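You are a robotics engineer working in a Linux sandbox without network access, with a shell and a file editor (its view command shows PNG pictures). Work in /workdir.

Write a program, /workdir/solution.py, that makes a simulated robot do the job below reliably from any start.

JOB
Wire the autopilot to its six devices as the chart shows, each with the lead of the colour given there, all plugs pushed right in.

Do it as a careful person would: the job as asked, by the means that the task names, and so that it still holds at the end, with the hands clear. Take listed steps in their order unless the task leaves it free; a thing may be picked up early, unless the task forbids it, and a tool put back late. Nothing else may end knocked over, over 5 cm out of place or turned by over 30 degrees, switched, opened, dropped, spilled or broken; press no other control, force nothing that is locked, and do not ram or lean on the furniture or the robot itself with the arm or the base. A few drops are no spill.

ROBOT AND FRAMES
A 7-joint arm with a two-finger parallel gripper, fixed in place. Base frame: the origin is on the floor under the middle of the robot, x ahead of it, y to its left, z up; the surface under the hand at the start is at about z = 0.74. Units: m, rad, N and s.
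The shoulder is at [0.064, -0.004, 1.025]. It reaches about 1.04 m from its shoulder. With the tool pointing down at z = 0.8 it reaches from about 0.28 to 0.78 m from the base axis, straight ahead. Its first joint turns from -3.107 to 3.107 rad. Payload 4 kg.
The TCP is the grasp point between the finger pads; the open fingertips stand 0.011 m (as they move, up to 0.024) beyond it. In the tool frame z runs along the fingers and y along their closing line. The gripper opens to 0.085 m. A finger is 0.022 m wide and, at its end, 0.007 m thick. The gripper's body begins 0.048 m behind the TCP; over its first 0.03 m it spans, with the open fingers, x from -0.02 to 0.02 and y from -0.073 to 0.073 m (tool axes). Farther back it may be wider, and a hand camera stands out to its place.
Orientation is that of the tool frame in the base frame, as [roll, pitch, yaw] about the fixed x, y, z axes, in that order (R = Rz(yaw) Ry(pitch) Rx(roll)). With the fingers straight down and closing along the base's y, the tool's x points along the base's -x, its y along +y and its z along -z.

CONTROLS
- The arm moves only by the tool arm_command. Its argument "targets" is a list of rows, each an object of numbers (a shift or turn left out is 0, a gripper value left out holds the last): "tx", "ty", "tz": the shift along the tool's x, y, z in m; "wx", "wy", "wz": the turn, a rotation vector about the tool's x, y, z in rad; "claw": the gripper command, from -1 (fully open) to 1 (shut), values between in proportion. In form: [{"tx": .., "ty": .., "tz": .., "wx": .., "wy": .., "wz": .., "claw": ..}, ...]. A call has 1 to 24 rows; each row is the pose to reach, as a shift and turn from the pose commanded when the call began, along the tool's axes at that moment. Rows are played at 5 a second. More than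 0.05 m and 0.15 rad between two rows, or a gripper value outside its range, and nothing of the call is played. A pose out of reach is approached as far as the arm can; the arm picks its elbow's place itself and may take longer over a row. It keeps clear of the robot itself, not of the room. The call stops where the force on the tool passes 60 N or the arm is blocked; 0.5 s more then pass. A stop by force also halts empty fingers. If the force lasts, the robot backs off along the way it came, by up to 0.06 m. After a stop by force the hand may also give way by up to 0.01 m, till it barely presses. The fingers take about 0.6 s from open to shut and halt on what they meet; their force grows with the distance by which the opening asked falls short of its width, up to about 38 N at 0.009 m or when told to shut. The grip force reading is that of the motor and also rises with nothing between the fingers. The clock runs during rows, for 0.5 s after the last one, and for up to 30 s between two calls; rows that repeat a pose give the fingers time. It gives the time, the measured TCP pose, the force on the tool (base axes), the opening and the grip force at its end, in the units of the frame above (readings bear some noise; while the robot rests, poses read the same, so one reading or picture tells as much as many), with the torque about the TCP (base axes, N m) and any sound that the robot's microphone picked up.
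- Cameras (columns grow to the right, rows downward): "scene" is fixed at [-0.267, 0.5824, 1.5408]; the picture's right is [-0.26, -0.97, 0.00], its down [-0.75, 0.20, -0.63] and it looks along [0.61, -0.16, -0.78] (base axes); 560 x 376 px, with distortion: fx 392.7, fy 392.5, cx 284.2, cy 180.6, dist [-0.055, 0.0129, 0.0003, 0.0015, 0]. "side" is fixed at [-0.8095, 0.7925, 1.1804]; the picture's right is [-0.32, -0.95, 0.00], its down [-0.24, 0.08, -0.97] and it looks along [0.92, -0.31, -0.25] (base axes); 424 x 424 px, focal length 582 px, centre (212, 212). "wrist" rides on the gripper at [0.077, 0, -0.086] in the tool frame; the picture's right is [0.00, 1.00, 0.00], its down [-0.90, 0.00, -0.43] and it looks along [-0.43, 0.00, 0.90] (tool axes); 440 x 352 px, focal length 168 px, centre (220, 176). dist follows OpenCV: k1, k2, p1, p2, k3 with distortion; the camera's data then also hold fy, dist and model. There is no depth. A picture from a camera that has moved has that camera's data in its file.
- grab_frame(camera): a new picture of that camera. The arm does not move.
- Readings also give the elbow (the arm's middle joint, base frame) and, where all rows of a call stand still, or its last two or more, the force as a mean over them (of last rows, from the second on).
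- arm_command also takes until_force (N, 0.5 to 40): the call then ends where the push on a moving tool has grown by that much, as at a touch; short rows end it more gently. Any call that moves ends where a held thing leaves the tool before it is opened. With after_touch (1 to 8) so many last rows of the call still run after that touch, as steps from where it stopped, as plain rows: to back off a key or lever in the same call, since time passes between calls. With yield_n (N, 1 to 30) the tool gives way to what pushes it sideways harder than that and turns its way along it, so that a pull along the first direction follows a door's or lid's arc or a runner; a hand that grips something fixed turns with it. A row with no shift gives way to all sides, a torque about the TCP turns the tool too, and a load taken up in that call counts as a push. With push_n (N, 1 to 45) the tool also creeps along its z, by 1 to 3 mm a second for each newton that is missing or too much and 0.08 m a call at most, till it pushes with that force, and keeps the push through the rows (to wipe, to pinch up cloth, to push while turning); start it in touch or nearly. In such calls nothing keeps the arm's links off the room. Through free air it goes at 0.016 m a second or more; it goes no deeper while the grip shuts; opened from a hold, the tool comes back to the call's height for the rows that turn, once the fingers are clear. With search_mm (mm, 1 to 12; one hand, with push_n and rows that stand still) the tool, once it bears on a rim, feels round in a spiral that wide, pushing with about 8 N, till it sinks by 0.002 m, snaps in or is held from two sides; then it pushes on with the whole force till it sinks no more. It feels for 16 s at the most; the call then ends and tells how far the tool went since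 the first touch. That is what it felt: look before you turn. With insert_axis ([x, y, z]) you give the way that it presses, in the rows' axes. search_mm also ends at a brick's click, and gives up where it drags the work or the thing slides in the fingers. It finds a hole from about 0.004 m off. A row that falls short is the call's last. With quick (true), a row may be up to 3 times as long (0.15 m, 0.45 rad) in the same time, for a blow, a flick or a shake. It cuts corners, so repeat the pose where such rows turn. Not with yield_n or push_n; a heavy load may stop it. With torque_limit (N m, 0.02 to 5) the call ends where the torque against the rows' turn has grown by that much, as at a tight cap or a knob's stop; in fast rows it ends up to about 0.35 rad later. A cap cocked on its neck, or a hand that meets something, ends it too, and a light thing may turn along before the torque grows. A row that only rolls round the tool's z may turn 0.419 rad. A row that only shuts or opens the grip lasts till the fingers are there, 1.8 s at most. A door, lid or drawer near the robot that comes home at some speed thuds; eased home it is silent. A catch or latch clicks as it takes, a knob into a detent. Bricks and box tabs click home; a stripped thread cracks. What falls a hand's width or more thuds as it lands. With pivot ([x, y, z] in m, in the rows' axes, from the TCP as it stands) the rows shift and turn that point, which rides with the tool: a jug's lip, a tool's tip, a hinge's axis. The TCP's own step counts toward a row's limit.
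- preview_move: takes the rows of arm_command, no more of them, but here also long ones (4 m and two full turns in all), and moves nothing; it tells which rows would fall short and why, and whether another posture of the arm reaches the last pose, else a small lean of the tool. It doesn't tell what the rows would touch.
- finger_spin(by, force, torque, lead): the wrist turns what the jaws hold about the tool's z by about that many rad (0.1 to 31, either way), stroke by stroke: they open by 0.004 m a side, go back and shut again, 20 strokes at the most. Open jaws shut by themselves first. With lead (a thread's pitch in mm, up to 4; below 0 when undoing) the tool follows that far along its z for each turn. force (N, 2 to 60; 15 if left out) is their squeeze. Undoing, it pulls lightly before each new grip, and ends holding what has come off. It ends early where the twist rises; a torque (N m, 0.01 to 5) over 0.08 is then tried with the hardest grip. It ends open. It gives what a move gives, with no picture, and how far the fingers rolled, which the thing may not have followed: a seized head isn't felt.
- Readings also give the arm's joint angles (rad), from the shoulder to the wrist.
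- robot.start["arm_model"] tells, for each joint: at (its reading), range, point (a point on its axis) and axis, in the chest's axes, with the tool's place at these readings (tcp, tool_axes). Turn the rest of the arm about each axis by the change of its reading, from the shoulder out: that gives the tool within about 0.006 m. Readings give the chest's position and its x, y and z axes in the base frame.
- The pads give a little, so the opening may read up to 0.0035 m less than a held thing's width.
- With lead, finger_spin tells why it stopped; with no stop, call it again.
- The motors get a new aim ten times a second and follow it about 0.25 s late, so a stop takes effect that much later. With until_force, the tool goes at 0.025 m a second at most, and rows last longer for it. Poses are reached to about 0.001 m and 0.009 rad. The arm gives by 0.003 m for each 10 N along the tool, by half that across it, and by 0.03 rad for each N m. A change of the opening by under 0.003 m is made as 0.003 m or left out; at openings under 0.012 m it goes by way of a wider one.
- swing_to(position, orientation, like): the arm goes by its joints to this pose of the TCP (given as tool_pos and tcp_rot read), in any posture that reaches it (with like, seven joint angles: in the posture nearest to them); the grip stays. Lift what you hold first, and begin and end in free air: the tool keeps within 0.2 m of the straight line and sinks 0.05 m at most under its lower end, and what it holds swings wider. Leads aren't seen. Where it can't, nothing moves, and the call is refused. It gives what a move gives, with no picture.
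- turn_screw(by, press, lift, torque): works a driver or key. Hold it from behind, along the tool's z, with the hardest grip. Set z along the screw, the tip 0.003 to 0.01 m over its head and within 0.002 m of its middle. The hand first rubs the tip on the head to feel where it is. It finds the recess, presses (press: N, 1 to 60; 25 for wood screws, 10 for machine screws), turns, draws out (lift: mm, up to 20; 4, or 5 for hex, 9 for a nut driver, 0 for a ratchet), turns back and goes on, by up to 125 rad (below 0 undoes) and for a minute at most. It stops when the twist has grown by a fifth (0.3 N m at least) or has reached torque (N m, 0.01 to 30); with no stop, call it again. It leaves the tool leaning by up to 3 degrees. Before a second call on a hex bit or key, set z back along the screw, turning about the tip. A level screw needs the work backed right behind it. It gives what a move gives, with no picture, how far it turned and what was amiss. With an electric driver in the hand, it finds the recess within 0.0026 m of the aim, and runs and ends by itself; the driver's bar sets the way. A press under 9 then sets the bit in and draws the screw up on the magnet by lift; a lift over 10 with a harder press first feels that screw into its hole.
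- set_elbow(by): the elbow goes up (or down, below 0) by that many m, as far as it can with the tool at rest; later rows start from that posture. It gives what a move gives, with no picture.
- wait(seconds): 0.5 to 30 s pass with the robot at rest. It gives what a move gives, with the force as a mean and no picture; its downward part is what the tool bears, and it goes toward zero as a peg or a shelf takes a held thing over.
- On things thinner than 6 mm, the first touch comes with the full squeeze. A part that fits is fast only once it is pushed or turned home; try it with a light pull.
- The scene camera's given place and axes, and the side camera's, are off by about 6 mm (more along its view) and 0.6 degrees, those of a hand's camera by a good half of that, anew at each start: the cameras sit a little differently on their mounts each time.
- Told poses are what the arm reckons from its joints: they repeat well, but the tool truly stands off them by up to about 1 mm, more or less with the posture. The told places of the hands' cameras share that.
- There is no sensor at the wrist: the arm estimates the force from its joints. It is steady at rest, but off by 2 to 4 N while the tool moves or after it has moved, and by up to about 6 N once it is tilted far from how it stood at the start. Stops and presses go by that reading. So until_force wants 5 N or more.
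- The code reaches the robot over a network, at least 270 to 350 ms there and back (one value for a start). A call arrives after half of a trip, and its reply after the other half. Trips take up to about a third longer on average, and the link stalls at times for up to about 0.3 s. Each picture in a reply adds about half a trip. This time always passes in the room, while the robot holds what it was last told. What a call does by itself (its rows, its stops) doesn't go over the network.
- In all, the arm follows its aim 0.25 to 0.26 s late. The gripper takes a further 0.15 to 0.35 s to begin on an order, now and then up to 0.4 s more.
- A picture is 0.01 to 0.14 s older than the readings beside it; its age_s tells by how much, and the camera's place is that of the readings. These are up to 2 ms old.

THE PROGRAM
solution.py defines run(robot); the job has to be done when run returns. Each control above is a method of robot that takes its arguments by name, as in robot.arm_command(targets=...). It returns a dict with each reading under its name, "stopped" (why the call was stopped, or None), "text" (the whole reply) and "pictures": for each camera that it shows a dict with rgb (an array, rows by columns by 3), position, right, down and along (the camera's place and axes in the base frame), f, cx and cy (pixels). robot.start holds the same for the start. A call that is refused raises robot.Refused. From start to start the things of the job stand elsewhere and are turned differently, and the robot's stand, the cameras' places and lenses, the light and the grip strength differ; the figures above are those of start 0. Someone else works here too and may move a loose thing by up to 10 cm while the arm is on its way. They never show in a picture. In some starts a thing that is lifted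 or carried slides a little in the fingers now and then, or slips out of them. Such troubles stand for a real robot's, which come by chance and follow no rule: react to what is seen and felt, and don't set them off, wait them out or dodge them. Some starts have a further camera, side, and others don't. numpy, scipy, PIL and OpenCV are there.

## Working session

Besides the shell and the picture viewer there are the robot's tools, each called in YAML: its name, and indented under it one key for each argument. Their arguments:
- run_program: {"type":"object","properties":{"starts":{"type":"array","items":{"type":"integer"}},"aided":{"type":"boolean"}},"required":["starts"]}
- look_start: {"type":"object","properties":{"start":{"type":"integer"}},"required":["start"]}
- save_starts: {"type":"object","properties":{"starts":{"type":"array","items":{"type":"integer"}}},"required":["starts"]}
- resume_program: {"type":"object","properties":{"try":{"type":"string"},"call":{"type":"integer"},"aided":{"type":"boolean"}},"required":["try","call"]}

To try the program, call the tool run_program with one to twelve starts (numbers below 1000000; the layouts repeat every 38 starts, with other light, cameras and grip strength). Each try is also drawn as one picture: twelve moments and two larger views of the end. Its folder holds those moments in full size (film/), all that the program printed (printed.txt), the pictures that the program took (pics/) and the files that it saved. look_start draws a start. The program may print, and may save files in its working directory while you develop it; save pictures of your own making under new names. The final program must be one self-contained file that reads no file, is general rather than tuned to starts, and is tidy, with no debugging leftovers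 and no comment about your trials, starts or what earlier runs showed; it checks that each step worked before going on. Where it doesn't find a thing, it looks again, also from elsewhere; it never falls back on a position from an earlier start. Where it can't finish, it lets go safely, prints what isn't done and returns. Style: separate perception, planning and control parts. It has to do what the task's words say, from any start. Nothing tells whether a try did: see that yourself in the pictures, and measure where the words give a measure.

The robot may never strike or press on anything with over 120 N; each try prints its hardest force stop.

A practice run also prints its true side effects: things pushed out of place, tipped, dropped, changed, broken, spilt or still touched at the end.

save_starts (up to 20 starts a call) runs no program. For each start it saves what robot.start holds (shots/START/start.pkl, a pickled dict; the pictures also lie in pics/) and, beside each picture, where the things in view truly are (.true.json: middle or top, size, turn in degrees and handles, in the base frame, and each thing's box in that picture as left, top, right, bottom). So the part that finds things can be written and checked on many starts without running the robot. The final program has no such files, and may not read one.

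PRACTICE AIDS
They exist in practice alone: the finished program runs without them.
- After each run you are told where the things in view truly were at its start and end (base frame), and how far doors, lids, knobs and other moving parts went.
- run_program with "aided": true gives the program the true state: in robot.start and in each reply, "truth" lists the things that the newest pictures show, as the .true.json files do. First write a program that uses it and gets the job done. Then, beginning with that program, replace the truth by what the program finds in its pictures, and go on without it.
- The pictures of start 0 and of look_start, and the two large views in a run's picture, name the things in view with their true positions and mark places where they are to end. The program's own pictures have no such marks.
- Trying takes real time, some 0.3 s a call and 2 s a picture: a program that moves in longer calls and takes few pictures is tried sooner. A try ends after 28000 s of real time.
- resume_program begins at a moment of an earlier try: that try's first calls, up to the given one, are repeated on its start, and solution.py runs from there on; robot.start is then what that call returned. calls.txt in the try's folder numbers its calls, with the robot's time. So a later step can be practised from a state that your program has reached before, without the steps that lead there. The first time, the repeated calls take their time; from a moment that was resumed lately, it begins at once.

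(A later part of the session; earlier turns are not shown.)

```bash
cd /workdir; cat src/f_leads.py
```

```text
# ---------------------------------------------------------------- perception: the leads

@dataclass
class Plug:
    """A loose plug: the middle of its body, the way its pin points, and how far that is above level."""
    colour: str
    p: np.ndarray
    heading: float
    width: float
    score: float
    pitch: float = 0.0

    @property
    def level_pose(self):
        return Pose.level(*self.p, self.heading)

    @property
    def pose(self):
        return self.level_pose @ Pose.from_vector([0, 0, 0, self.pitch, 0, 0])

    @property
    def spot(self):
        return np.array([*self.p[:2], self.heading, self.p[2], self.pitch])


def hand_mask(lens, gap):
    """The pixels that the hand hides; `lens` is a view whose camera is given in the tool frame."""
    mask = np.zeros(lens.rgb.shape[:2], np.uint8)
    for side in (-1, 1):
        corners = []
        for height in (0.0, 0.022, 0.036, 0.052, 0.07):
            x, y = hand_girth(height, gap)
            corners += [[a, side * b, tip_depth(gap) - height] for a in (-x, x) for b in (gap / 2, y + 0.15 * height)]
        cv2.fillConvexPoly(mask, cv2.convexHull(np.int32(np.round(lens.project(corners)))), 1)
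    mask[270:] = 1
    return ndimage.binary_dilation(mask, iterations=3)


def surroundings(image, size):
    """The median about each pixel, for values from 0 to 2.5."""
    return cv2.medianBlur(np.uint8(np.clip(image * 100, 0, 255)), size).astype(np.float32) / 100


def hue_maps(hue, saturation):
    """How much each pixel has each lead's hue."""
    return {colour: ramp(np.abs((hue - centre + 180) % 360 - 180), width + 2, width - 2)
            * ramp(saturation, 0.12, 0.42 if colour == "green" else 0.6)
            for colour, (centre, width) in HUES.items()}


def lead_maps(view):
    """For each lead's colour, how much each pixel stands out in it; NaN where the hand hides the table."""
    table = grid(np.arange(-0.34, 0.34, 0.005), np.arange(-0.26, -0.01, 0.005), [0])
    rgb = view.rgb / np.nanmedian(view.sample(np.where(view.hidden[..., None], np.nan, view.rgb), table, np.nan), 0)
    hue, saturation, _ = cv2.split(cv2.cvtColor(rgb.astype(np.float32), cv2.COLOR_RGB2HSV))
    backdrop = np.maximum(surroundings(saturation * ~view.hidden, 61) - 0.08, 0)
    maps = hue_maps(hue, saturation - backdrop)
    pale = rgb.min(2)
    coloured = sum(hue_maps(hue, saturation).values()) > 0.2
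    ground = surroundings(np.where(coloured | view.hidden, 1, pale), 41)
    maps["white"] = ramp(pale / np.maximum(ground, 0.6), 1.06, 1.24) * ~coloured
    return {colour: np.where(view.hidden, np.nan, m).astype(np.float32) for colour, m in maps.items()}


def plug_outline(width):
    """A plug's outline from above: points, outward normals, and the half height or the radius there."""
    a, b = width / 2, PLUG_LENGTH / 2
    rows = [[side * a, t * b, side, 0, HH, 0] for side in (-1, 1) for t in (-0.7, -0.35, 0, 0.35, 0.7)]
    rows += [[t * a, b, 0, 1, HH, 0] for t in (-0.5, -0.2, 0.2, 0.5)] + [[t * a, -b, 0, -1, HH, 0] for t in (-0.85, 0.85)]
    rows += [[0, -b - back * MM, side, 0, 0, radius * MM] for side in (-1, 1)
             for back, radius in BOOT]
    x, y, nx, ny, half_height, radius = np.array(rows).T
    return np.c_[x, y, 0 * x], np.c_[nx, ny, 0 * x], half_height[:, None], radius[:, None]


HH = 5 * MM
BOOT = ((4, 3.3), (7, 3.3), (11, 2.2), (14, 2.2))


def plug_score(views, colour, width, spots):
    """How well a plug at each of the spots (u, v, heading, z, pitch) matches the outline of its colour."""
    def laid(points):
        along = points[:, 1, None] * np.stack([-np.sin(spots[:, 2]), np.cos(spots[:, 2]), 0 * spots[:, 2]], -1)[:, None]
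        pitch = spots[:, 4, None, None]
        return placed(points, spots[:, :3]) + (np.cos(pitch) - 1) * along \
            + (spots[:, 3, None, None] + points[:, 1, None] * np.sin(pitch)) * UP

    edge, normal, half_height, radius = plug_outline(width)
    solid = np.r_[grid([-width / 4, width / 4], np.array([-7.5, 0, 7.5]) * MM, [0]),
                  grid([0], -np.array([16.5, 19.5, 22.5, 26.5]) * MM, [0]), grid([0], np.array([19.5, 23.5]) * MM, [0])]
    weights = np.repeat([0.2 / 6, 0.2 / 4, -0.1 / 2], [6, 4, 2])
    edge, solid, normal = laid(edge), laid(solid), placed(normal, spots[:, :3] * [0, 0, 1])
    scores = []
    for view in views:
        image, margin = view.leads[colour], max(1.2 * MM, 1.3 * view.pose.p[2] / view.focal[0])
        slope = ((view.pose.p - edge) * normal).sum(-1, keepdims=True) / view.pose.p[2]
        outline = edge - UP * np.clip(slope * 10, -1, 1) * half_height + normal * radius * np.hypot(1, slope)
        inner, outer, body = (view.sample(image, points, np.nan)
                              for points in (outline - margin * normal, outline + margin * normal, solid))
        scores.append(0.6 * (inner - outer).mean(-1) + body @ weights)
    scores = np.array(scores)
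    return np.nansum(scores, 0) / (np.isfinite(scores).sum(0) + 0.1)


def resting_height(pitch):
    """The height of the middle of a pitched plug whose lowest edge is on the table."""
    return PLUG_HEIGHT / 2 * np.cos(pitch) + PLUG_LENGTH / 2 * np.abs(np.sin(pitch))


def fit_plug(views, colour, width, spot, free=3):
    """The plug that fits best near a spot (u, v, heading, z, pitch), of which the first `free` may change."""
    def score(x):
        spots = np.c_[x, np.tile(spot[free:], (len(x), 1))]
        afloat = spots[:, 3] - resting_height(spots[:, 4])
        return 10 * plug_score(views, colour, width, spots) - (free > 3) * (PRI * np.tanh(afloat / (2 * MM)) - 500 * np.minimum(afloat, 0))

    x, best = climb(score, spot[:free], [2 * MM, 2 * MM, 0.15, 2 * MM, 0.1][:free])
    u, v, heading, z, pitch = np.r_[x, spot[free:]]
    return Plug(colour, np.array([u, v, z]), wrapped(heading), width, best / 10, pitch)


PRI = 0.2


def find_plugs(views, colour, width, area):
    """The plugs of a colour that lie within an area (least u, least v, most u, most v), the clearest first."""
    us, vs = np.arange(area[0], area[2], 2 * MM), np.arange(area[1], area[3], 2 * MM)
    cells = grid(us, vs, [PLUG_HEIGHT / 2])
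    seen = np.array([view.sample(view.leads[colour], cells, np.nan) for view in views])
    plan = (np.nansum(seen, 0) / (np.isfinite(seen).sum(0) + 0.01)).reshape(len(us), len(vs))
    blob = ndimage.gaussian_filter(plan, 2.5) - ndimage.gaussian_filter(plan, 10)
    peaks = np.flatnonzero((blob == ndimage.maximum_filter(blob, 5)) & (blob > 0.15))
    peaks = peaks[np.argsort(-blob.ravel()[peaks])[:10]]
    tries = grid(*[np.arange(-9, 9.1, 3) * MM] * 2, np.radians(np.arange(0, 360, 15)), [0], [0])
    spots = np.concatenate([tries + [u, v, 0, z, 0] for u, v, z in cells[peaks]] or [np.zeros((0, 5))])
    scores = plug_score(views, colour, width, spots)
    plugs = []
    while len(plugs) < 3 and len(spots) and scores.max() > 0.3:
        spot = spots[scores.argmax()]
        plug = fit_plug(views, colour, width, spot)
        if all(np.linalg.norm(plug.p - other.p) > 0.011 for other in plugs):
            plugs.append(plug)
        inside = np.abs(plug.pose.inverse() @ spots[:, [0, 1, 3]])[:, :2] < [0.009, 0.02]
        apart = ~inside.all(1) & (np.linalg.norm(spots[:, :2] - spot[:2], axis=1) > 0.005)
        spots, scores = spots[apart], scores[apart]
    return sorted(plugs, key=lambda plug: -plug.score)


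def pixel_kinds(view, points):
    """What each point's pixel shows: the number of a lead's colour, BARE or UNSEEN."""
    maps = np.array([view.leads[colour] for colour in COLOURS])
    kinds = np.where(view.hidden, UNSEEN, np.where(maps.sum(0) > 0.4, maps.argmax(0), BARE)).astype(np.int8)
    return ndimage.map_coordinates(kinds, view.project(points).T[::-1], order=0, cval=UNSEEN)


def accounted_for(view, points, kinds, known_points, known_kinds):
    """Which of the points show in the pixels of known points of their own colour."""
    def where(points, kinds):
        columns, rows = np.clip(np.round(view.project(points)), 0, np.array(view.hidden.shape[::-1]) - 1).astype(int).T
        return kinds, rows, columns

    taken = np.zeros((len(COLOURS), *view.hidden.shape), bool)
    taken[where(known_points, known_kinds)] = True
    return ndimage.binary_dilation(taken, np.ones((1, 3, 3)))[where(points, kinds)]


def lead_points(views, middle, reach, hanging):
    """Points on the middle lines of all leads within `reach` of a place, and their colours.

    They are the middles of upright runs of cells that no view shows to be empty. A run off
    the table counts only if two views show it apart from what lies on the table, and high up
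    only for the colours of the leads that are `hanging` from a socket.
    """
    cells = grid(*[np.arange(c - reach, c + reach, 1.5 * MM) for c in middle[:2]], np.arange(-0.008, 0.07, 2 * MM))
    seen = np.array([pixel_kinds(view, cells) for view in views])
    votes = np.array([(seen == kind).sum(0) for kind in range(UNSEEN + 1)])
    filled = np.flatnonzero((votes[BARE] == 0) & (votes[:BARE].max(0) >= 2) & (votes[UNSEEN] <= len(views) - 3)
                            & (cells[:, 1] < -3 * MM))
    cells, kinds = cells[filled], votes[:BARE, filled].argmax(0)
    first = (np.diff(filled, prepend=-2) > 1) | (np.diff(kinds, prepend=-1) != 0) | (np.diff(cells[:, 2], prepend=1) < 0)
    run = np.cumsum(first) - 1
    points = (cells[first] + cells[np.roll(first, -1)]) / 2
    lying = cells[first, 2] < 5 * MM
    low = lying[run] & (np.abs(cells[:, 2] - PLUG_HEIGHT / 2) < 7 * MM)
    apart = sum((pixel_kinds(view, points) == kinds[first]) & ~accounted_for(view, points, kinds[first], cells[low], kinds[low])
                for view in views)
    points[points[:, 2] < 4.2 * MM, 2] = CORD_RADIUS
    colours = np.array(COLOURS)[kinds[first]]
    real = (lying | (apart >= 2)) & ((points[:, 2] < 0.02) | np.isin(colours, hanging) & (points[:, 1] < -PLUG_LENGTH))
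    real[real] = cKDTree(points[real]).query_ball_point(points[real], 6 * MM, return_length=True) >= 8
    return points[real], colours[real]


def trace_cord(points, plug, length=0.075):
    """Level frames every 5 mm along a plug's cord, from its boot on, through the points of its colour."""
    step = 5 * MM
    frames = [plug.pose @ Pose.level(0, -PLUG_LENGTH / 2 - 2 * step, 0, 0)]
    while len(frames) * step < length:
        near = points[(np.linalg.norm(points - frames[-1].p, axis=1) < 0.025)]
        options = []
        for turn in np.linspace(-0.36, 0.36, 13):
            frame = frames[-1] @ Pose.level(0, 0, 0, turn) @ Pose.level(0, -step, 0, 0)
            local = frame.inverse() @ near
            band = (np.abs(local[:, 0]) < 3.5 * MM) & (np.abs(local[:, 1] + step / 2) < 1.5 * step) \
                & (np.abs(local[:, 2]) < 7 * MM)
            support = np.exp(-(local[band, 0] / (2 * MM)) ** 2).sum() * (1 - 0.5 * abs(turn))
            options.append((support, frame, local[band, 2]))
        support, frame, heights = max(options, key=lambda option: option[0])
        if support < 4:
            break
        frames.append(frame.shifted(UP * np.median(heights)))
    return frames


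def seated_share(views, socket, colour):
    """How much of the top of a plug that sits in the socket shows that colour."""
    top = grid(socket.u + np.array([-3, 0, 3]) * MM, np.array([-20, -14, -8]) * MM, [SOCKET_Z + PLUG_HEIGHT / 2])
    shares = [view.sample(view.leads[colour], top, np.nan).mean() for view in views]
    return np.nanmax([0, *shares])
```

```bash
cd /workdir; cat src/k_plan.py src/m_arm.py
```

```text
# ---------------------------------------------------------------- planning

@dataclass
class Grasp:
    """Where the TCP goes, the opening on the way down, the width to be gripped, and how bad a choice it is."""
    pose: Pose
    gap: float
    width: float
    cost: float


def hand_shell(gap):
    """Points on the outside of the fingers, the hand and its camera (tool frame)."""
    heights = np.arange(0, 0.141, 0.007)
    x, y = hand_girth(heights, gap)
    shell = [np.c_[a * x, b * y, tip_depth(gap) - heights] for a in (-1, 0, 1) for b in (-1, -0.5, 0, 0.5, 1)]
    return np.concatenate(shell + [grid([0.05, 0.1], [-0.03, 0, 0.03], [-0.11, -0.065])])


def rail_clearance(points, seated=()):
    """How far the nearest of the points is from the boxes, their aerials and the plugs in them."""
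    blocks = [[(-0.33, -0.002, 0), (0.33, 0.08, 0.012)], [(-0.308, 0, 0), (0.308, 0.08, 0.074)],
              [(-0.113, 0, 0), (0.113, 0.08, 0.084)], [(-0.31, 0.02, 0), (-0.19, 0.08, 0.122)],
              [(0.12, 0.02, 0), (0.25, 0.08, 0.122)]]
    blocks += [[(s.u - s.plug_width / 2, -0.03, SOCKET_Z - 0.007), (s.u + s.plug_width / 2, 0, SOCKET_Z + 0.007)]
               for s in seated]
    low, high = np.array(blocks).transpose(1, 0, 2)[:, :, None]
    return np.maximum(low - points, points - high).max(-1).min()


def lead_clearance(pose, gap, points, headroom=np.inf):
    """How far the fingers, come down to a pose and closing, stay from the leads' points.

    What passes between them higher than `headroom` above their tips does not count.
    """
    x, y, z = (pose.inverse() @ points).T
    x, y, height = np.abs(x), np.abs(y), tip_depth(gap) - z
    apart = np.max([x - FINGER_HALF, y - gap / 2 - FINGER_THICK, 1 * MM - 2 * (height + CORD_RADIUS),
                    np.minimum(gap / 2 - y, height - headroom)], 0)
    return np.sort(np.r_[apart, [0.01] * 3])[2]


def brushes(pose, gap, points):
    """How many of the leads' points the hand would push aside on its way down to a pose."""
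    x, y, z = (pose.inverse() @ points).T
    half_x, half_y = hand_girth(tip_depth(gap) - z, gap)
    return np.sum((np.abs(x) < half_x) & (np.abs(y) < half_y) & (z < tip_depth(gap)))


def tilt_to_reach(position, heading, shoulder):
    """The least forward lean of the fingers that leaves the elbow bent with the TCP at this place."""
    for tilt in np.arange(0.1, 0.5, 0.025):
        wrist = hand_pose(position, heading, tilt) @ [0, 0, -0.309]
        if np.linalg.norm(wrist - shoulder) < 0.695:
            break
    return tilt


def fingers_at(spot, heading, tilt, floor):
    """The TCP pose with the fingertips about a spot and their lowest corner at the height `floor`."""
    pose = hand_pose([spot[0], spot[1], floor + FINGER_HALF * np.sin(abs(tilt))], heading, tilt)
    return pose.shifted(-pose.R[:, 2] * NARROW_TIP_Z)


def rate_grasp(pose, gap, width, bias, points, seated, headroom=np.inf):
    leads, rail = lead_clearance(pose, gap, points, headroom), rail_clearance(pose @ hand_shell(gap), seated)
    cost = bias + 2 * ramp(leads, 2.5 * MM, 0) + 2 * ramp(rail, 6 * MM, 2 * MM) + ramp(brushes(pose, gap, points), 0, 60) \
        + (6 - leads / MM) * (leads < 0.3 * MM) + (100 - rail / MM) * (rail < 2 * MM)
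    return Grasp(pose, gap, width, cost)


def plan_firm_grasp(plug, least_tilt, points, seated):
    """The best way to take a plug by the rear of its body, with the pin standing out in front."""
    grasps = []
    base = plug.p[2] - PLUG_HEIGHT / 2
    for (room, shift), (back, raised), lean in itertools.product(
            [(5.5, 0), (4, 0), (2.5, 0), (3, 1.2), (3, -1.2)], [(4.5, 0), (7, 0), (9.5, 0), (4.5, 1)], (0, 0.1, 0.2)):
        tilt, gap = min(least_tilt + lean, max(least_tilt, 0.3)), plug.width + 2 * room * MM
        floor = max(base + 1.5 * MM, 5 * MM * raised)
        pose = fingers_at(plug.pose @ [shift * MM, -back * MM, 0], plug.heading, tilt, floor)
        bias = 0.25 * (5.5 - room + abs(shift)) + 0.3 * (back - 4.5) + raised * (1.2 + 10 * (tilt - 0.1)) + 7 * lean
        grasps.append(rate_grasp(pose, gap, plug.width, bias, points, seated))
    return min(grasps, key=lambda grasp: grasp.cost)


def plan_shifting_grasps(plug, cord, points, seated):
    """Ways to take a plug, or its cord, that are good enough to draw it over the table; the best first."""
    grasps = []
    base = plug.p[2] - PLUG_HEIGHT / 2
    for (room, shift), back, floor, tilt in itertools.product(
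            [(3, 0), (5.5, 0), (5, 2.5), (5, -2.5), (10, 0), (10, 6), (10, -6), (18, 0)], (-8, 0, 8, 14), (1.5, 5), (0.03, 0.25)):
        pose = fingers_at(plug.pose @ [shift * MM, -back * MM, 0], plug.heading, tilt, base + floor * MM)
        bias = 0.1 * abs(room - 5.5) + 0.1 * abs(shift) + 0.04 * abs(back) + 0.1 * floor + 8 * tilt
        grasps.append(rate_grasp(pose, plug.width + 2 * room * MM, plug.width, bias, points, seated, PLUG_HEIGHT - floor * MM))
    for (k, frame), room, turn, tilt in itertools.product(enumerate(cord), (6, 4, 2.5), (0, -0.3, 0.3), (0.03, 0.25)):
        gap = 2 * (CORD_RADIUS + room * MM) + 2 * FINGER_HALF * abs(turn) + 2 * MM
        pose = fingers_at(frame.p, frame.vector()[5] + turn, tilt, max(frame.p[2] - 6 * MM, 0.5 * MM))
        bias = 0.7 + 0.2 * k + 0.2 * (6 - room) + 3 * abs(turn) + 8 * tilt
        grasps.append(rate_grasp(pose, gap, 2 * CORD_RADIUS, bias, points, seated))
    return sorted(grasps, key=lambda grasp: grasp.cost)


def without_own(points, colours, plug, cord):
    """The points that belong neither to the plug nor to the traced part of its cord."""
    local = plug.pose.inverse() @ points
    own = (np.abs(local[:, 0]) < plug.width / 2 + 2.5 * MM) & (np.abs(local[:, 1] + 3 * MM) < PLUG_LENGTH / 2 + 7 * MM)
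    for frame in cord:
        own |= np.linalg.norm((points - frame.p) * [1, 1, 0.3], axis=1) < 5.5 * MM
    pin = (np.abs(local[:, 0]) < plug.width / 2 + 1 * MM) & (np.abs(local[:, 1]) < PLUG_LENGTH / 2 + PIN_LENGTH + 2 * MM)
    return points[~(own & (colours == plug.colour)) & ~(pin & (colours == "white") & (local[:, 1] > 0) & (local[:, 2] < 6 * MM))]


def lies_under(plug, points):
    """Whether a cord crosses above the plug, so that it would be lifted with it."""
    x, y, z = (plug.pose.inverse() @ points).T
    return ((np.abs(x) < plug.width / 2 + 2 * MM) & (y > -PLUG_LENGTH / 2) & (y < PLUG_LENGTH / 2 + PIN_LENGTH + 2 * MM)
            & (z > 1 * MM)).sum() > 5


def plan_free_spot(plug, points, seated, tried):
    """A level frame near the plug where it would lie clear of everything, away from the places tried."""
    options = []
    gap = plug.width + 0.018
    for back, side, share in itertools.product((-0.025, 0, 0.025, 0.04, 0.055), np.linspace(-0.045, 0.045, 7), (1, 0.5, 0)):
        if back < 0.02 and abs(side) < 0.02:
            continue
        place, heading = plug.pose @ [side, -back, 0], plug.heading - np.clip(plug.heading, -1.2, 1.2) * (1 - share)
        clearance = min(lead_clearance(fingers_at(place + ahead(heading) * y, heading, 0, 0), gap, points)
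                        for y in (-0.012, 0.012))
        rail = rail_clearance(fingers_at(place, heading, 0.1, 0) @ hand_shell(gap), seated)
        cost = 20 * np.hypot(back, side) + 0.4 * (back < 0.02) + 0.3 * abs(heading) + 0.3 * abs(heading - plug.heading) \
            + 4 * ramp(clearance, 0.005, -0.008) + 8 * ramp(rail, 0.015, 0) \
            + 8 * ramp(place[1], -0.19, -0.24) + 8 * ramp(abs(place[0]), 0.31, 0.34) \
            + sum(2 * ramp(np.linalg.norm(place - other), 0.025, 0.005) for other in tried)
        options.append((cost, Pose.level(*place, heading)))
    return min(options, key=lambda option: option[0])[1]


def final_loop(sockets):
    """Points (u, v) along the loop that a lead makes once it joins its two sockets."""
    left, right = (socket.u for socket in sockets)
    depth = np.sqrt(max(CORD_LENGTH ** 2 - (1.15 * (right - left)) ** 2, 0)) / 2
    return np.c_[np.linspace(left, right, 60), -0.03 - depth * (1 - np.linspace(-1, 1, 60) ** 2)]


def next_lead(wiring, loose, trouble):
    """The lead to begin with, so that finished loops come to lie on few of the plugs still loose."""
    def covers(first, later):
        loop = final_loop(wiring[first])
        return sum(ramp(np.linalg.norm(loop - plug.p[:2], axis=1).min(), 0.035, 0.012) for plug in loose[later])

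    cost = {pair: covers(*pair) for pair in itertools.permutations(loose, 2)}
    return min(itertools.permutations(loose),
               key=lambda order: trouble[order[0]] + sum(cost[pair] for pair in itertools.combinations(order, 2)))[0]


def pair_up(plugs, sockets):
    """A lead's plugs with their sockets, so that its loop opens out; the better one to move first comes first."""
    if len(plugs) == 1 or len(sockets) == 1:
        return [(plugs[0], min(sockets, key=lambda socket: abs(socket.u - plugs[0].p[0])))]
    forward = sum(ahead(plug.heading) for plug in plugs) + 0.3 * ahead(0)
    left, right = sorted(plugs, key=lambda plug: np.cross(forward, UP) @ plug.p)
    spans = [right.p[0] - sockets[0].u, sockets[1].u - left.p[0]]
    pairs = [(left, sockets[0]), (right, sockets[1])]
    return [pairs[k] for k in np.argsort([span if span > 0.05 else 1 - span for span in spans])]


# ---------------------------------------------------------------- control: the arm

class Arm:
    """Moves the hand between poses given in `frame` and keeps track of the pose last commanded."""

    # Wrist flipped and elbow out to the side: the last joint can then turn the hand either way.
    WORK_POSTURE = np.array([0.81, 0.51, 1.4, 1.34, 2.55, -1.51, 0.5])

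    def __init__(self, robot):
        self.robot = robot
        self.frame = Pose(np.eye(3), np.zeros(3))
        self.camera_offset = Pose(np.eye(3), np.zeros(3))
        self.heard = ""
        self._bias = np.zeros(3)
        self._take(robot.start)
        self._aim = self._measured

    @property
    def pose(self):
        return self.frame.inverse() @ self._measured.shifted(self._bias)

    @property
    def aim(self):
        return self.frame.inverse() @ self._aim.shifted(self._bias)

    @property
    def shoulder(self):
        return self.frame.inverse() @ np.add(self.robot.start["chest position"],
                                             self.robot.start["arm_model"]["point"][1])

    @property
    def force(self):
        return self.frame.R.T @ self.reply["wrist_force"]

    @property
    def gap(self):
        return self.reply["finger_gap"]

    @property
    def joints(self):
        return np.array(self.reply["joint angles"])

    def _take(self, reply):
        self.reply = reply
        self._measured = Pose(Rotation.from_euler("xyz", reply["tcp_rot"]).as_matrix(), np.array(reply["tool_pos"]))
        self.heard += " ".join(line for line in reply["text"].splitlines() if line.startswith("heard"))

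    def look(self):
        """A picture from the hand. Its camera's place also tells where the hand is among the things seen."""
        self.last = self.robot.grab_frame(camera="wrist")  # DBG
        view = View(self.last["pictures"]["wrist"])
        self._bias = (view.pose @ CAMERA_MOUNT.inverse()).p - self._measured.p
        view.pose = self.frame.inverse() @ view.pose @ self.camera_offset
        view.hidden = hand_mask(view.moved_to(CAMERA_MOUNT @ self.camera_offset), self.gap)
        return view

    def _tool_at(self, joints):
        start = self.robot.start
        model = start["arm_model"]
        tool = Pose(np.array(model["tool_axes"]).T, np.array(model["tcp"]))
        for point, axis, turn in list(zip(model["point"], model["axis"], joints - model["at"]))[::-1]:
            R = Rotation.from_rotvec(np.array(axis) * turn).as_matrix()
            tool = Pose(R, point - R @ point) @ tool
        return Pose(np.array(start["chest axes"]).T, np.array(start["chest position"])) @ tool

    def _swing(self, joints):
        tool = self._tool_at(joints)
        try:
            self._take(self.robot.swing_to(position=tool.p.tolist(), like=joints.tolist(),
                                           orientation=Rotation.from_matrix(tool.R).as_euler("xyz").tolist()))
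        except self.robot.Refused as e:
            log('refused', joints, e)  # DBG
            return False
        log('swung', joints, self.joints)  # DBG
        self._aim = self._measured
        return True

    def take_work_posture(self):
        """Swings to the work posture high over the table, in parts where the whole way is refused."""
        self.move(self.aim.shifted(UP * max(0.0, 0.36 - self.aim.p[2])))
        toward = -self.frame.R @ self.shoulder
        goal = self.WORK_POSTURE + np.eye(7)[0] * np.arctan2(toward[1], toward[0])
        for _ in range(8):
            any(self._swing(self.joints + share * (goal - self.joints)) for share in (1, 0.7, 0.58, 0.35, 0.2))
            if np.abs(goal - self.joints).max() < 0.6:
                return
        raise Unfinished("the arm cannot take its work posture")

    @property
    def in_work_posture(self):
        _, _, swivel, _, _, bend, _ = self.joints
        return 0.3 < swivel < 1.9 and bend < -0.3

    def move(self, *goals, gap=None, step=0.04, settle=1, pressing=False, **options):
        """Goes through the goals in straight lines. True if it arrived, as far as a `pressing` arm that gives can."""
        leeway = 0.04 if pressing else 0.004
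        path = [self.aim]
        for goal in goals:
            begin = path[-1]
            way = (begin.inverse() @ goal).vector()
            count = int(np.ceil(max(np.linalg.norm(way[:3]) / step, np.linalg.norm(way[3:]) / 0.13, 1e-6)))
            path += [begin @ Pose.from_vector(way * k / count) for k in range(1, count + 1)]
        path = path[1:] + path[-1:] * settle
        while path:
            part, path = (path, []) if len(path) <= 24 else (path[:20], path[20:])
            shifts = [(self.aim.inverse() @ pose).vector() for pose in part]
            rows = [dict(zip(("tx", "ty", "tz", "wx", "wy", "wz"), shift.tolist())) for shift in shifts]
            if gap is not None:
                rows[0]["claw"] = float(np.clip(1 - 2 * gap / 0.085, -1, 1))
            self._take(self.robot.arm_command(targets=rows, **options))
            self._aim = self._aim @ Pose.from_vector(shifts[-1])
            if not self.reply["stopped"] and not self._near_aim(leeway):
                log('  lag', (self._aim.inverse() @ self._measured).vector() * 1e3, self.joints)  # DBG
                self._take(self.robot.arm_command(targets=[{}] * 3))
            if self.reply["stopped"] or not self._near_aim(leeway):
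                log('  stop', self.reply['stopped'], (self._aim.inverse() @ self._measured).vector() * 1e3, self.joints)  # DBG
                self._aim = self._measured
                return False
        if not pressing:
            self._aim = self._aim @ Pose.from_vector(0.3 * (self._aim.inverse() @ self._measured).vector())
        return True

    def _near_aim(self, leeway):
        error = (self._aim.inverse() @ self._measured).vector()
        return np.linalg.norm(error[:3]) < leeway and np.linalg.norm(error[3:]) < 8 * leeway

    def set_gap(self, gap):
        self.move(self.aim, gap=gap, settle=2, pressing=True)

    def feel_for_hole(self, direction, force, width):
        """Presses along the direction and feels round in a spiral until what is held slips in."""
        self._take(self.robot.arm_command(targets=[{}] * 10, push_n=force, search_mm=width / MM,
                                          insert_axis=(self.aim.R.T @ direction).tolist()))
        self._aim = self._measured
```

```bash
cd /workdir; cat src/p_job.py
```

```text
# ---------------------------------------------------------------- control: the job

class Wirer:
    """Finds the rail, reads the chart and puts one plug after another into its socket."""

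    def __init__(self, robot):
        self.robot = robot
        self.arm = Arm(robot)
        self.wiring = {}
        self.seated = {}
        self.failures = Counter()
        self.tried = {colour: [] for colour in COLOURS}

    # -- getting about

    def travel(self, goal, gap=None):
        """Takes the empty hand to a pose, over the top of the boxes where they are in the way."""
        arm = self.arm
        begin, shell = arm.aim, hand_shell(max(arm.gap, gap or 0))
        way = (begin.inverse() @ goal).vector()
        direct = all(rail_clearance(begin @ Pose.from_vector(way * k) @ shell, self.seated) > 0.008
                     for k in np.linspace(0.05, 0.95, 19))
        over = [] if direct else [pose.shifted(UP * max(0, 0.16 - pose.p[2])) for pose in (begin, goal)]
        return arm.move(*over, goal, gap=gap)

    def look_from(self, position, heading=0.0, tilt=0.1):
        tilt = max(tilt, tilt_to_reach(position, heading, self.arm.shoulder))
        pose = hand_pose(position, heading, tilt)
        while rail_clearance(pose @ hand_shell(FULL_GAP), self.seated) < 0.018:
            pose = pose.shifted(UP * 0.01)
        self.travel(pose, FULL_GAP)
        return self.arm.look()

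    # -- finding out

    def locate_rail(self):
        arm = self.arm
        rail = find_rail_roughly([View(picture) for picture in self.robot.start["pictures"].values()])
        if rail is None:
            raise Unfinished("the rail with the autopilot is nowhere to be seen")
        arm.frame = rail
        arm.take_work_posture()
        table_views = [self.look_from([u, -0.2, 0.2]) for u in (-0.03, 0.03)]
        arm.frame = arm.frame @ find_label_row(self.look_from([0, -0.08, 0.21], 0, 0.35))
        views = [arm.look()] + [self.look_from(*place) for place in (
            ([0.02, -0.04, 0.15], 0.55, 0.3), ([-0.02, -0.04, 0.15], -0.55, 0.3), ([0, -0.045, 0.085], 0, 0.2))]
        rail, arm.camera_offset, misfit = calibrate(views, table_views)
        arm.frame = arm.frame @ rail
        log('rail', arm.frame.vector() * 1e3, 'cam', arm.camera_offset.vector() * 1e3, misfit)  # DBG
        dump('cal', (arm.frame, arm.camera_offset))  # DBG

    def read_chart(self):
        for device, port, colour in zip(DEVICES, [0, 2, 3, 1, 5, 4], "blue yellow white green orange red".split()):
            self.wiring[colour] = sorted([device, PORTS[port]], key=lambda socket: socket.u)

    def open_sockets(self, colour):
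        return [socket for socket in self.wiring[colour] if socket not in self.seated]

    def survey(self):
        """Looks over the whole table: checks the plugs put in so far and finds the loose ones."""
        if not self.arm.in_work_posture:
            log('posture', self.arm.joints)  # DBG
            self.arm.take_work_posture()
        order = 1 if self.arm.aim.p[0] < 0 else -1
        views = [self.look_from([u, v, 0.19]) for u, v in ((-0.22, -0.095), (0, -0.12), (0.22, -0.095))[::order]]
        log('seated', {s.name: round(seated_share(views, s, c), 2) for s, c in self.seated.items() if seated_share(views, s, c) < 0.9})  # DBG
        loose = {}
        for colour, sockets in self.wiring.items():
            missing = len(self.open_sockets(colour))
            if missing:
                plugs = find_plugs(views, colour, sockets[0].plug_width, TABLE_AREA)
                log('  ', colour, [(p.p[:2] * 1e3, round(p.heading, 2), round(p.score, 2)) for p in plugs], quiet=True)  # DBG
                plugs = [plug for plug in plugs if plug.score > 0.4][:missing]
                if plugs:
                    loose[colour] = plugs
        dump('survey', views)  # DBG
        return loose

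    def inspect(self, plug):
        """Looks at a plug from three sides: its exact place, its cord, and the points of all else near it."""
        u, v, _ = plug.p - 0.015 * ahead(plug.heading)
        order = 1 if self.arm.aim.p[0] < u else -1
        views = [self.look_from([u + du, v + dv, 0.1]) for du, dv in ((-0.1, 0.04), (0, -0.035), (0.1, 0.04))[::order]]
        near = find_plugs(views, plug.colour, plug.width, (u - 0.05, v - 0.05, u + 0.05, min(v + 0.05, TABLE_AREA[3])))
        near = [other for other in near if np.linalg.norm(other.p - plug.p) < 0.015 and other.score > 0.4]
        dump('inspect', (views, plug))  # DBG
        if not near:
            return None
        plug = fit_plug(views, plug.colour, plug.width, np.r_[near[0].p[:2], near[0].heading, near[0].p[2]], True)
        log('inspect', plug)  # DBG
        if plug.p[2] < PLUG_HEIGHT / 2 + 2.5 * MM:
            plug.p[2] = PLUG_HEIGHT / 2
        points, colours = lead_points(views, [u, v], 0.085, list(self.seated.values()))
        cord = trace_cord(points[colours == plug.colour], plug)
        return plug, cord, without_own(points, colours, plug, cord), points[colours != plug.colour]

    # -- handling

    def grip(self, grasp, plug):
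        """Brings the open fingers down round a plug or its cord, if it is still there, and shuts them."""
        arm = self.arm
        above = grasp.pose.shifted(-0.055 * grasp.pose.R[:, 2])
        if not self.travel(above.shifted(UP * 0.03), grasp.gap) or not arm.move(above):
            log('cannot reach', arm.joints)  # DBG
            return False
        view = arm.look()
        again = fit_plug([view], plug.colour, plug.width, np.r_[plug.p[:2], plug.heading, plug.p[2]])
        shift = plug.pose.inverse() @ again.p
        log('  again', shift * 1e3, round(again.heading - plug.heading, 2), round(again.score, 2), 'q', arm.joints)  # DBG
        dump('again', (view, plug, grasp.pose, grasp.gap))  # DBG
        if again.score > 0 and (np.linalg.norm(shift) > 5 * MM or again.score < 0.3):
            return False
        if not arm.move(grasp.pose, until_force=9) and arm.pose.p[2] - grasp.pose.p[2] > 1.5 * MM:
            log('  touched', (arm.pose.p - grasp.pose.p) * 1e3)  # DBG
            arm.move(above)
            return False
        arm.set_gap(0.0)
        log('  gap', arm.gap, 'at', (arm.pose.p - grasp.pose.p) * 1e3, arm.force)  # DBG
        return True

    def let_go(self, gap):
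        self.arm.set_gap(gap)
        self.arm.move(self.arm.aim.shifted(-0.06 * self.arm.aim.R[:, 2]))

    def draw_aside(self, plug, grasp, others):
        """Draws a plug that cannot be gripped firmly to a free place."""
        arm = self.arm
        spot = plan_free_spot(plug, others, self.seated, self.tried[plug.colour])
        self.tried[plug.colour].append(spot.p)
        log('draw aside', plug.pose.inverse() @ (grasp.pose @ [0, 0, NARROW_TIP_Z]) * 1e3, round(grasp.gap, 3), grasp.width, round(grasp.cost, 1), 'to', plug.pose.inverse() @ spot.p * 1e3, round(spot.vector()[5], 2))  # DBG
        if not self.grip(grasp, plug):
            return
        lift = UP * 3 * MM
        back = min((plug.pose.inverse() @ spot.p)[1], 0) / 2 * ahead(plug.heading)
        arm.move(grasp.pose.shifted(lift), grasp.pose.shifted(lift + back),
                 (spot @ plug.pose.inverse() @ grasp.pose).shifted(lift), until_force=10)
        arm.move(arm.aim.shifted(-lift / 2))
        self.let_go(max(arm.gap + 0.01, 0.016))

    def pick(self, plug, grasp, points):
        """Grips a plug; gives its frame in the tool frame, or None if it is not properly in hand."""
        arm = self.arm
        if not self.grip(grasp, plug):
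            return None
        if abs(arm.gap - plug.width + 0.3 * MM) > 1.5 * MM:
            self.let_go(max(grasp.gap, arm.gap + 4 * MM))
            return None
        held = Pose(grasp.pose.R.T @ plug.pose.R, (arm.pose.inverse() @ plug.p) * [1, 0, 1])
        dump('gripped', (arm.look(), held, arm.pose, plug, arm.last.get('truth')))  # DBG
        if lies_under(plug, points):
            log('  under')  # DBG
            arm.move(arm.aim.shifted(UP * 2 * MM - 0.025 * ahead(plug.heading)), until_force=10)
        return held

    def carry(self, held, socket):
        """Brings the held plug before its socket. True if it came there freely."""
        arm = self.arm
        before = Pose.level(socket.u, -PLUG_LENGTH / 2 - PIN_LENGTH - 0.008, SOCKET_Z, 0) @ held.inverse()
        height = before.p[2] + 0.03
        up = arm.aim.shifted(-arm.aim.R[:, 2] * (height - arm.aim.p[2]))
        clear = up.shifted([0, min(0, -0.09 - up.p[1]) * ramp(abs(up.R[1, 1]), 0.05, 0.3), 0])
        over = before.shifted(UP * 0.03)
        ok = arm.move(up, clear, over.shifted([0, -0.03, 0]), over, before, step=0.02, until_force=12)
        log('  carried', ok, arm.reply['stopped'], arm.force, arm.gap, arm.joints)  # DBG
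        return ok

    def insert(self, held, socket):
        """Pushes the held plug home. True if it snapped in."""
        arm = self.arm
        pin = held @ [0, PLUG_LENGTH / 2 + PIN_LENGTH, 0]
        dump('before', (arm.look(), held, arm.pose, socket, arm.last.get('truth')))  # DBG

        def tip():
            return (arm.pose @ pin - [socket.u, 0, SOCKET_Z]) * 1e3

        def note(tag):  # DBG
            log('  ', tag, tip(), 'rot', (arm.pose @ held).vector()[3:] * 57.3, 'F', arm.force - rest, arm.heard, true_tip(arm, socket))  # DBG

        arm.heard = ""
        rest = arm.force
        note('before')  # DBG
        arm.move(Pose.level(socket.u, -PLUG_LENGTH / 2 - PIN_LENGTH + 0.006, SOCKET_Z, 0) @ held.inverse(), pressing=True, step=0.004)
        note('in')  # DBG
        for _ in range(10):
            force = arm.force - rest
            if "snap" in arm.heard or force[1] < -40:
                break
            arm.move(arm.aim.shifted([0, 4 * MM, 0] + COMP * force * [1, 0, 1] * MM), pressing=True)
            note('push')  # DBG
        return "snap" in arm.heard

    def put_back(self, held, plug):
        """Lays the held plug down where it was taken from."""
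        arm = self.arm
        arm.move(arm.pose.shifted([0, -0.025, 0]))
        down = plug.pose.shifted(UP * 2 * MM) @ held.inverse()
        arm.move(arm.aim.shifted([0, -0.03, 0.035]), down.shifted(UP * 0.065), down.shifted(UP * 0.02), step=0.025)
        arm.move(down, until_force=7)
        self.let_go(plug.width + 0.01)

    def connect(self, plug, socket):
        """One attempt at taking a plug to its socket."""
        arm = self.arm
        seen = self.inspect(plug)
        if seen is None:
            return
        plug, cord, points, others = seen
        tilt = tilt_to_reach([socket.u, -0.02, 0.055], 0, arm.shoulder)
        grasp = plan_firm_grasp(plug, tilt, points, self.seated)
        log('grasp', plug.pose.inverse() @ (grasp.pose @ [0, 0, NARROW_TIP_Z]) * 1e3, round(np.arccos(-grasp.pose.R[2, 2]), 2), round(grasp.gap, 3), round(grasp.cost, 1))  # DBG
        if grasp.cost > 3.5 + 1.5 * len(self.tried[plug.colour]):
            other = plan_shifting_grasps(plug, cord, points, self.seated)[0]
            if other.cost < min(grasp.cost + 1, 100):
                self.draw_aside(plug, other, others)
                return
        held = self.pick(plug, grasp, points) if grasp.cost < 100 else None
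        if held is None:
            return
        if self.carry(held, socket) and self.insert(held, socket):
            arm.move(arm.pose.shifted([0, 1 * MM, 0]), pressing=True)
            log('  relaxed', arm.force)  # DBG
            self.let_go(plug.width + 7 * MM)
            if "pop" not in arm.heard:
                self.seated[socket] = plug.colour
                self.tried[plug.colour] = []
        else:
            self.put_back(held, plug)

    def work(self):
        self.locate_rail()
        self.read_chart()
        for _ in range(40):
            loose = self.survey()
            if not loose:
                break
            begun = [colour for colour in loose if len(self.open_sockets(colour)) == 1 and self.failures[colour] < 4]
            colour = begun[0] if begun else next_lead(self.wiring, loose, {c: self.failures[c] // 3 for c in loose})
            pairs = pair_up(loose[colour], self.open_sockets(colour))
            plug, socket = pairs[0]
            log(f'== {self.arm.reply["t"]:.0f}s', colour, socket.name, plug.p[:2] * 1e3, round(plug.heading, 2))  # DBG
            self.connect(plug, socket)
            if socket not in self.seated:
                self.failures[colour] += 1
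            if self.failures.total() > 14:  # DBG
                break  # DBG


def run(robot):
    wirer = Wirer(robot)
    global COMP  # DBG
    COMP = 0.25 * (int(robot.start['tool_pos'][0] * 1e4) % 2)  # DBG
    log('COMP', COMP)  # DBG
    wirer.work()
    print('seated', len(wirer.seated), dict(wirer.failures))  # DBG
```

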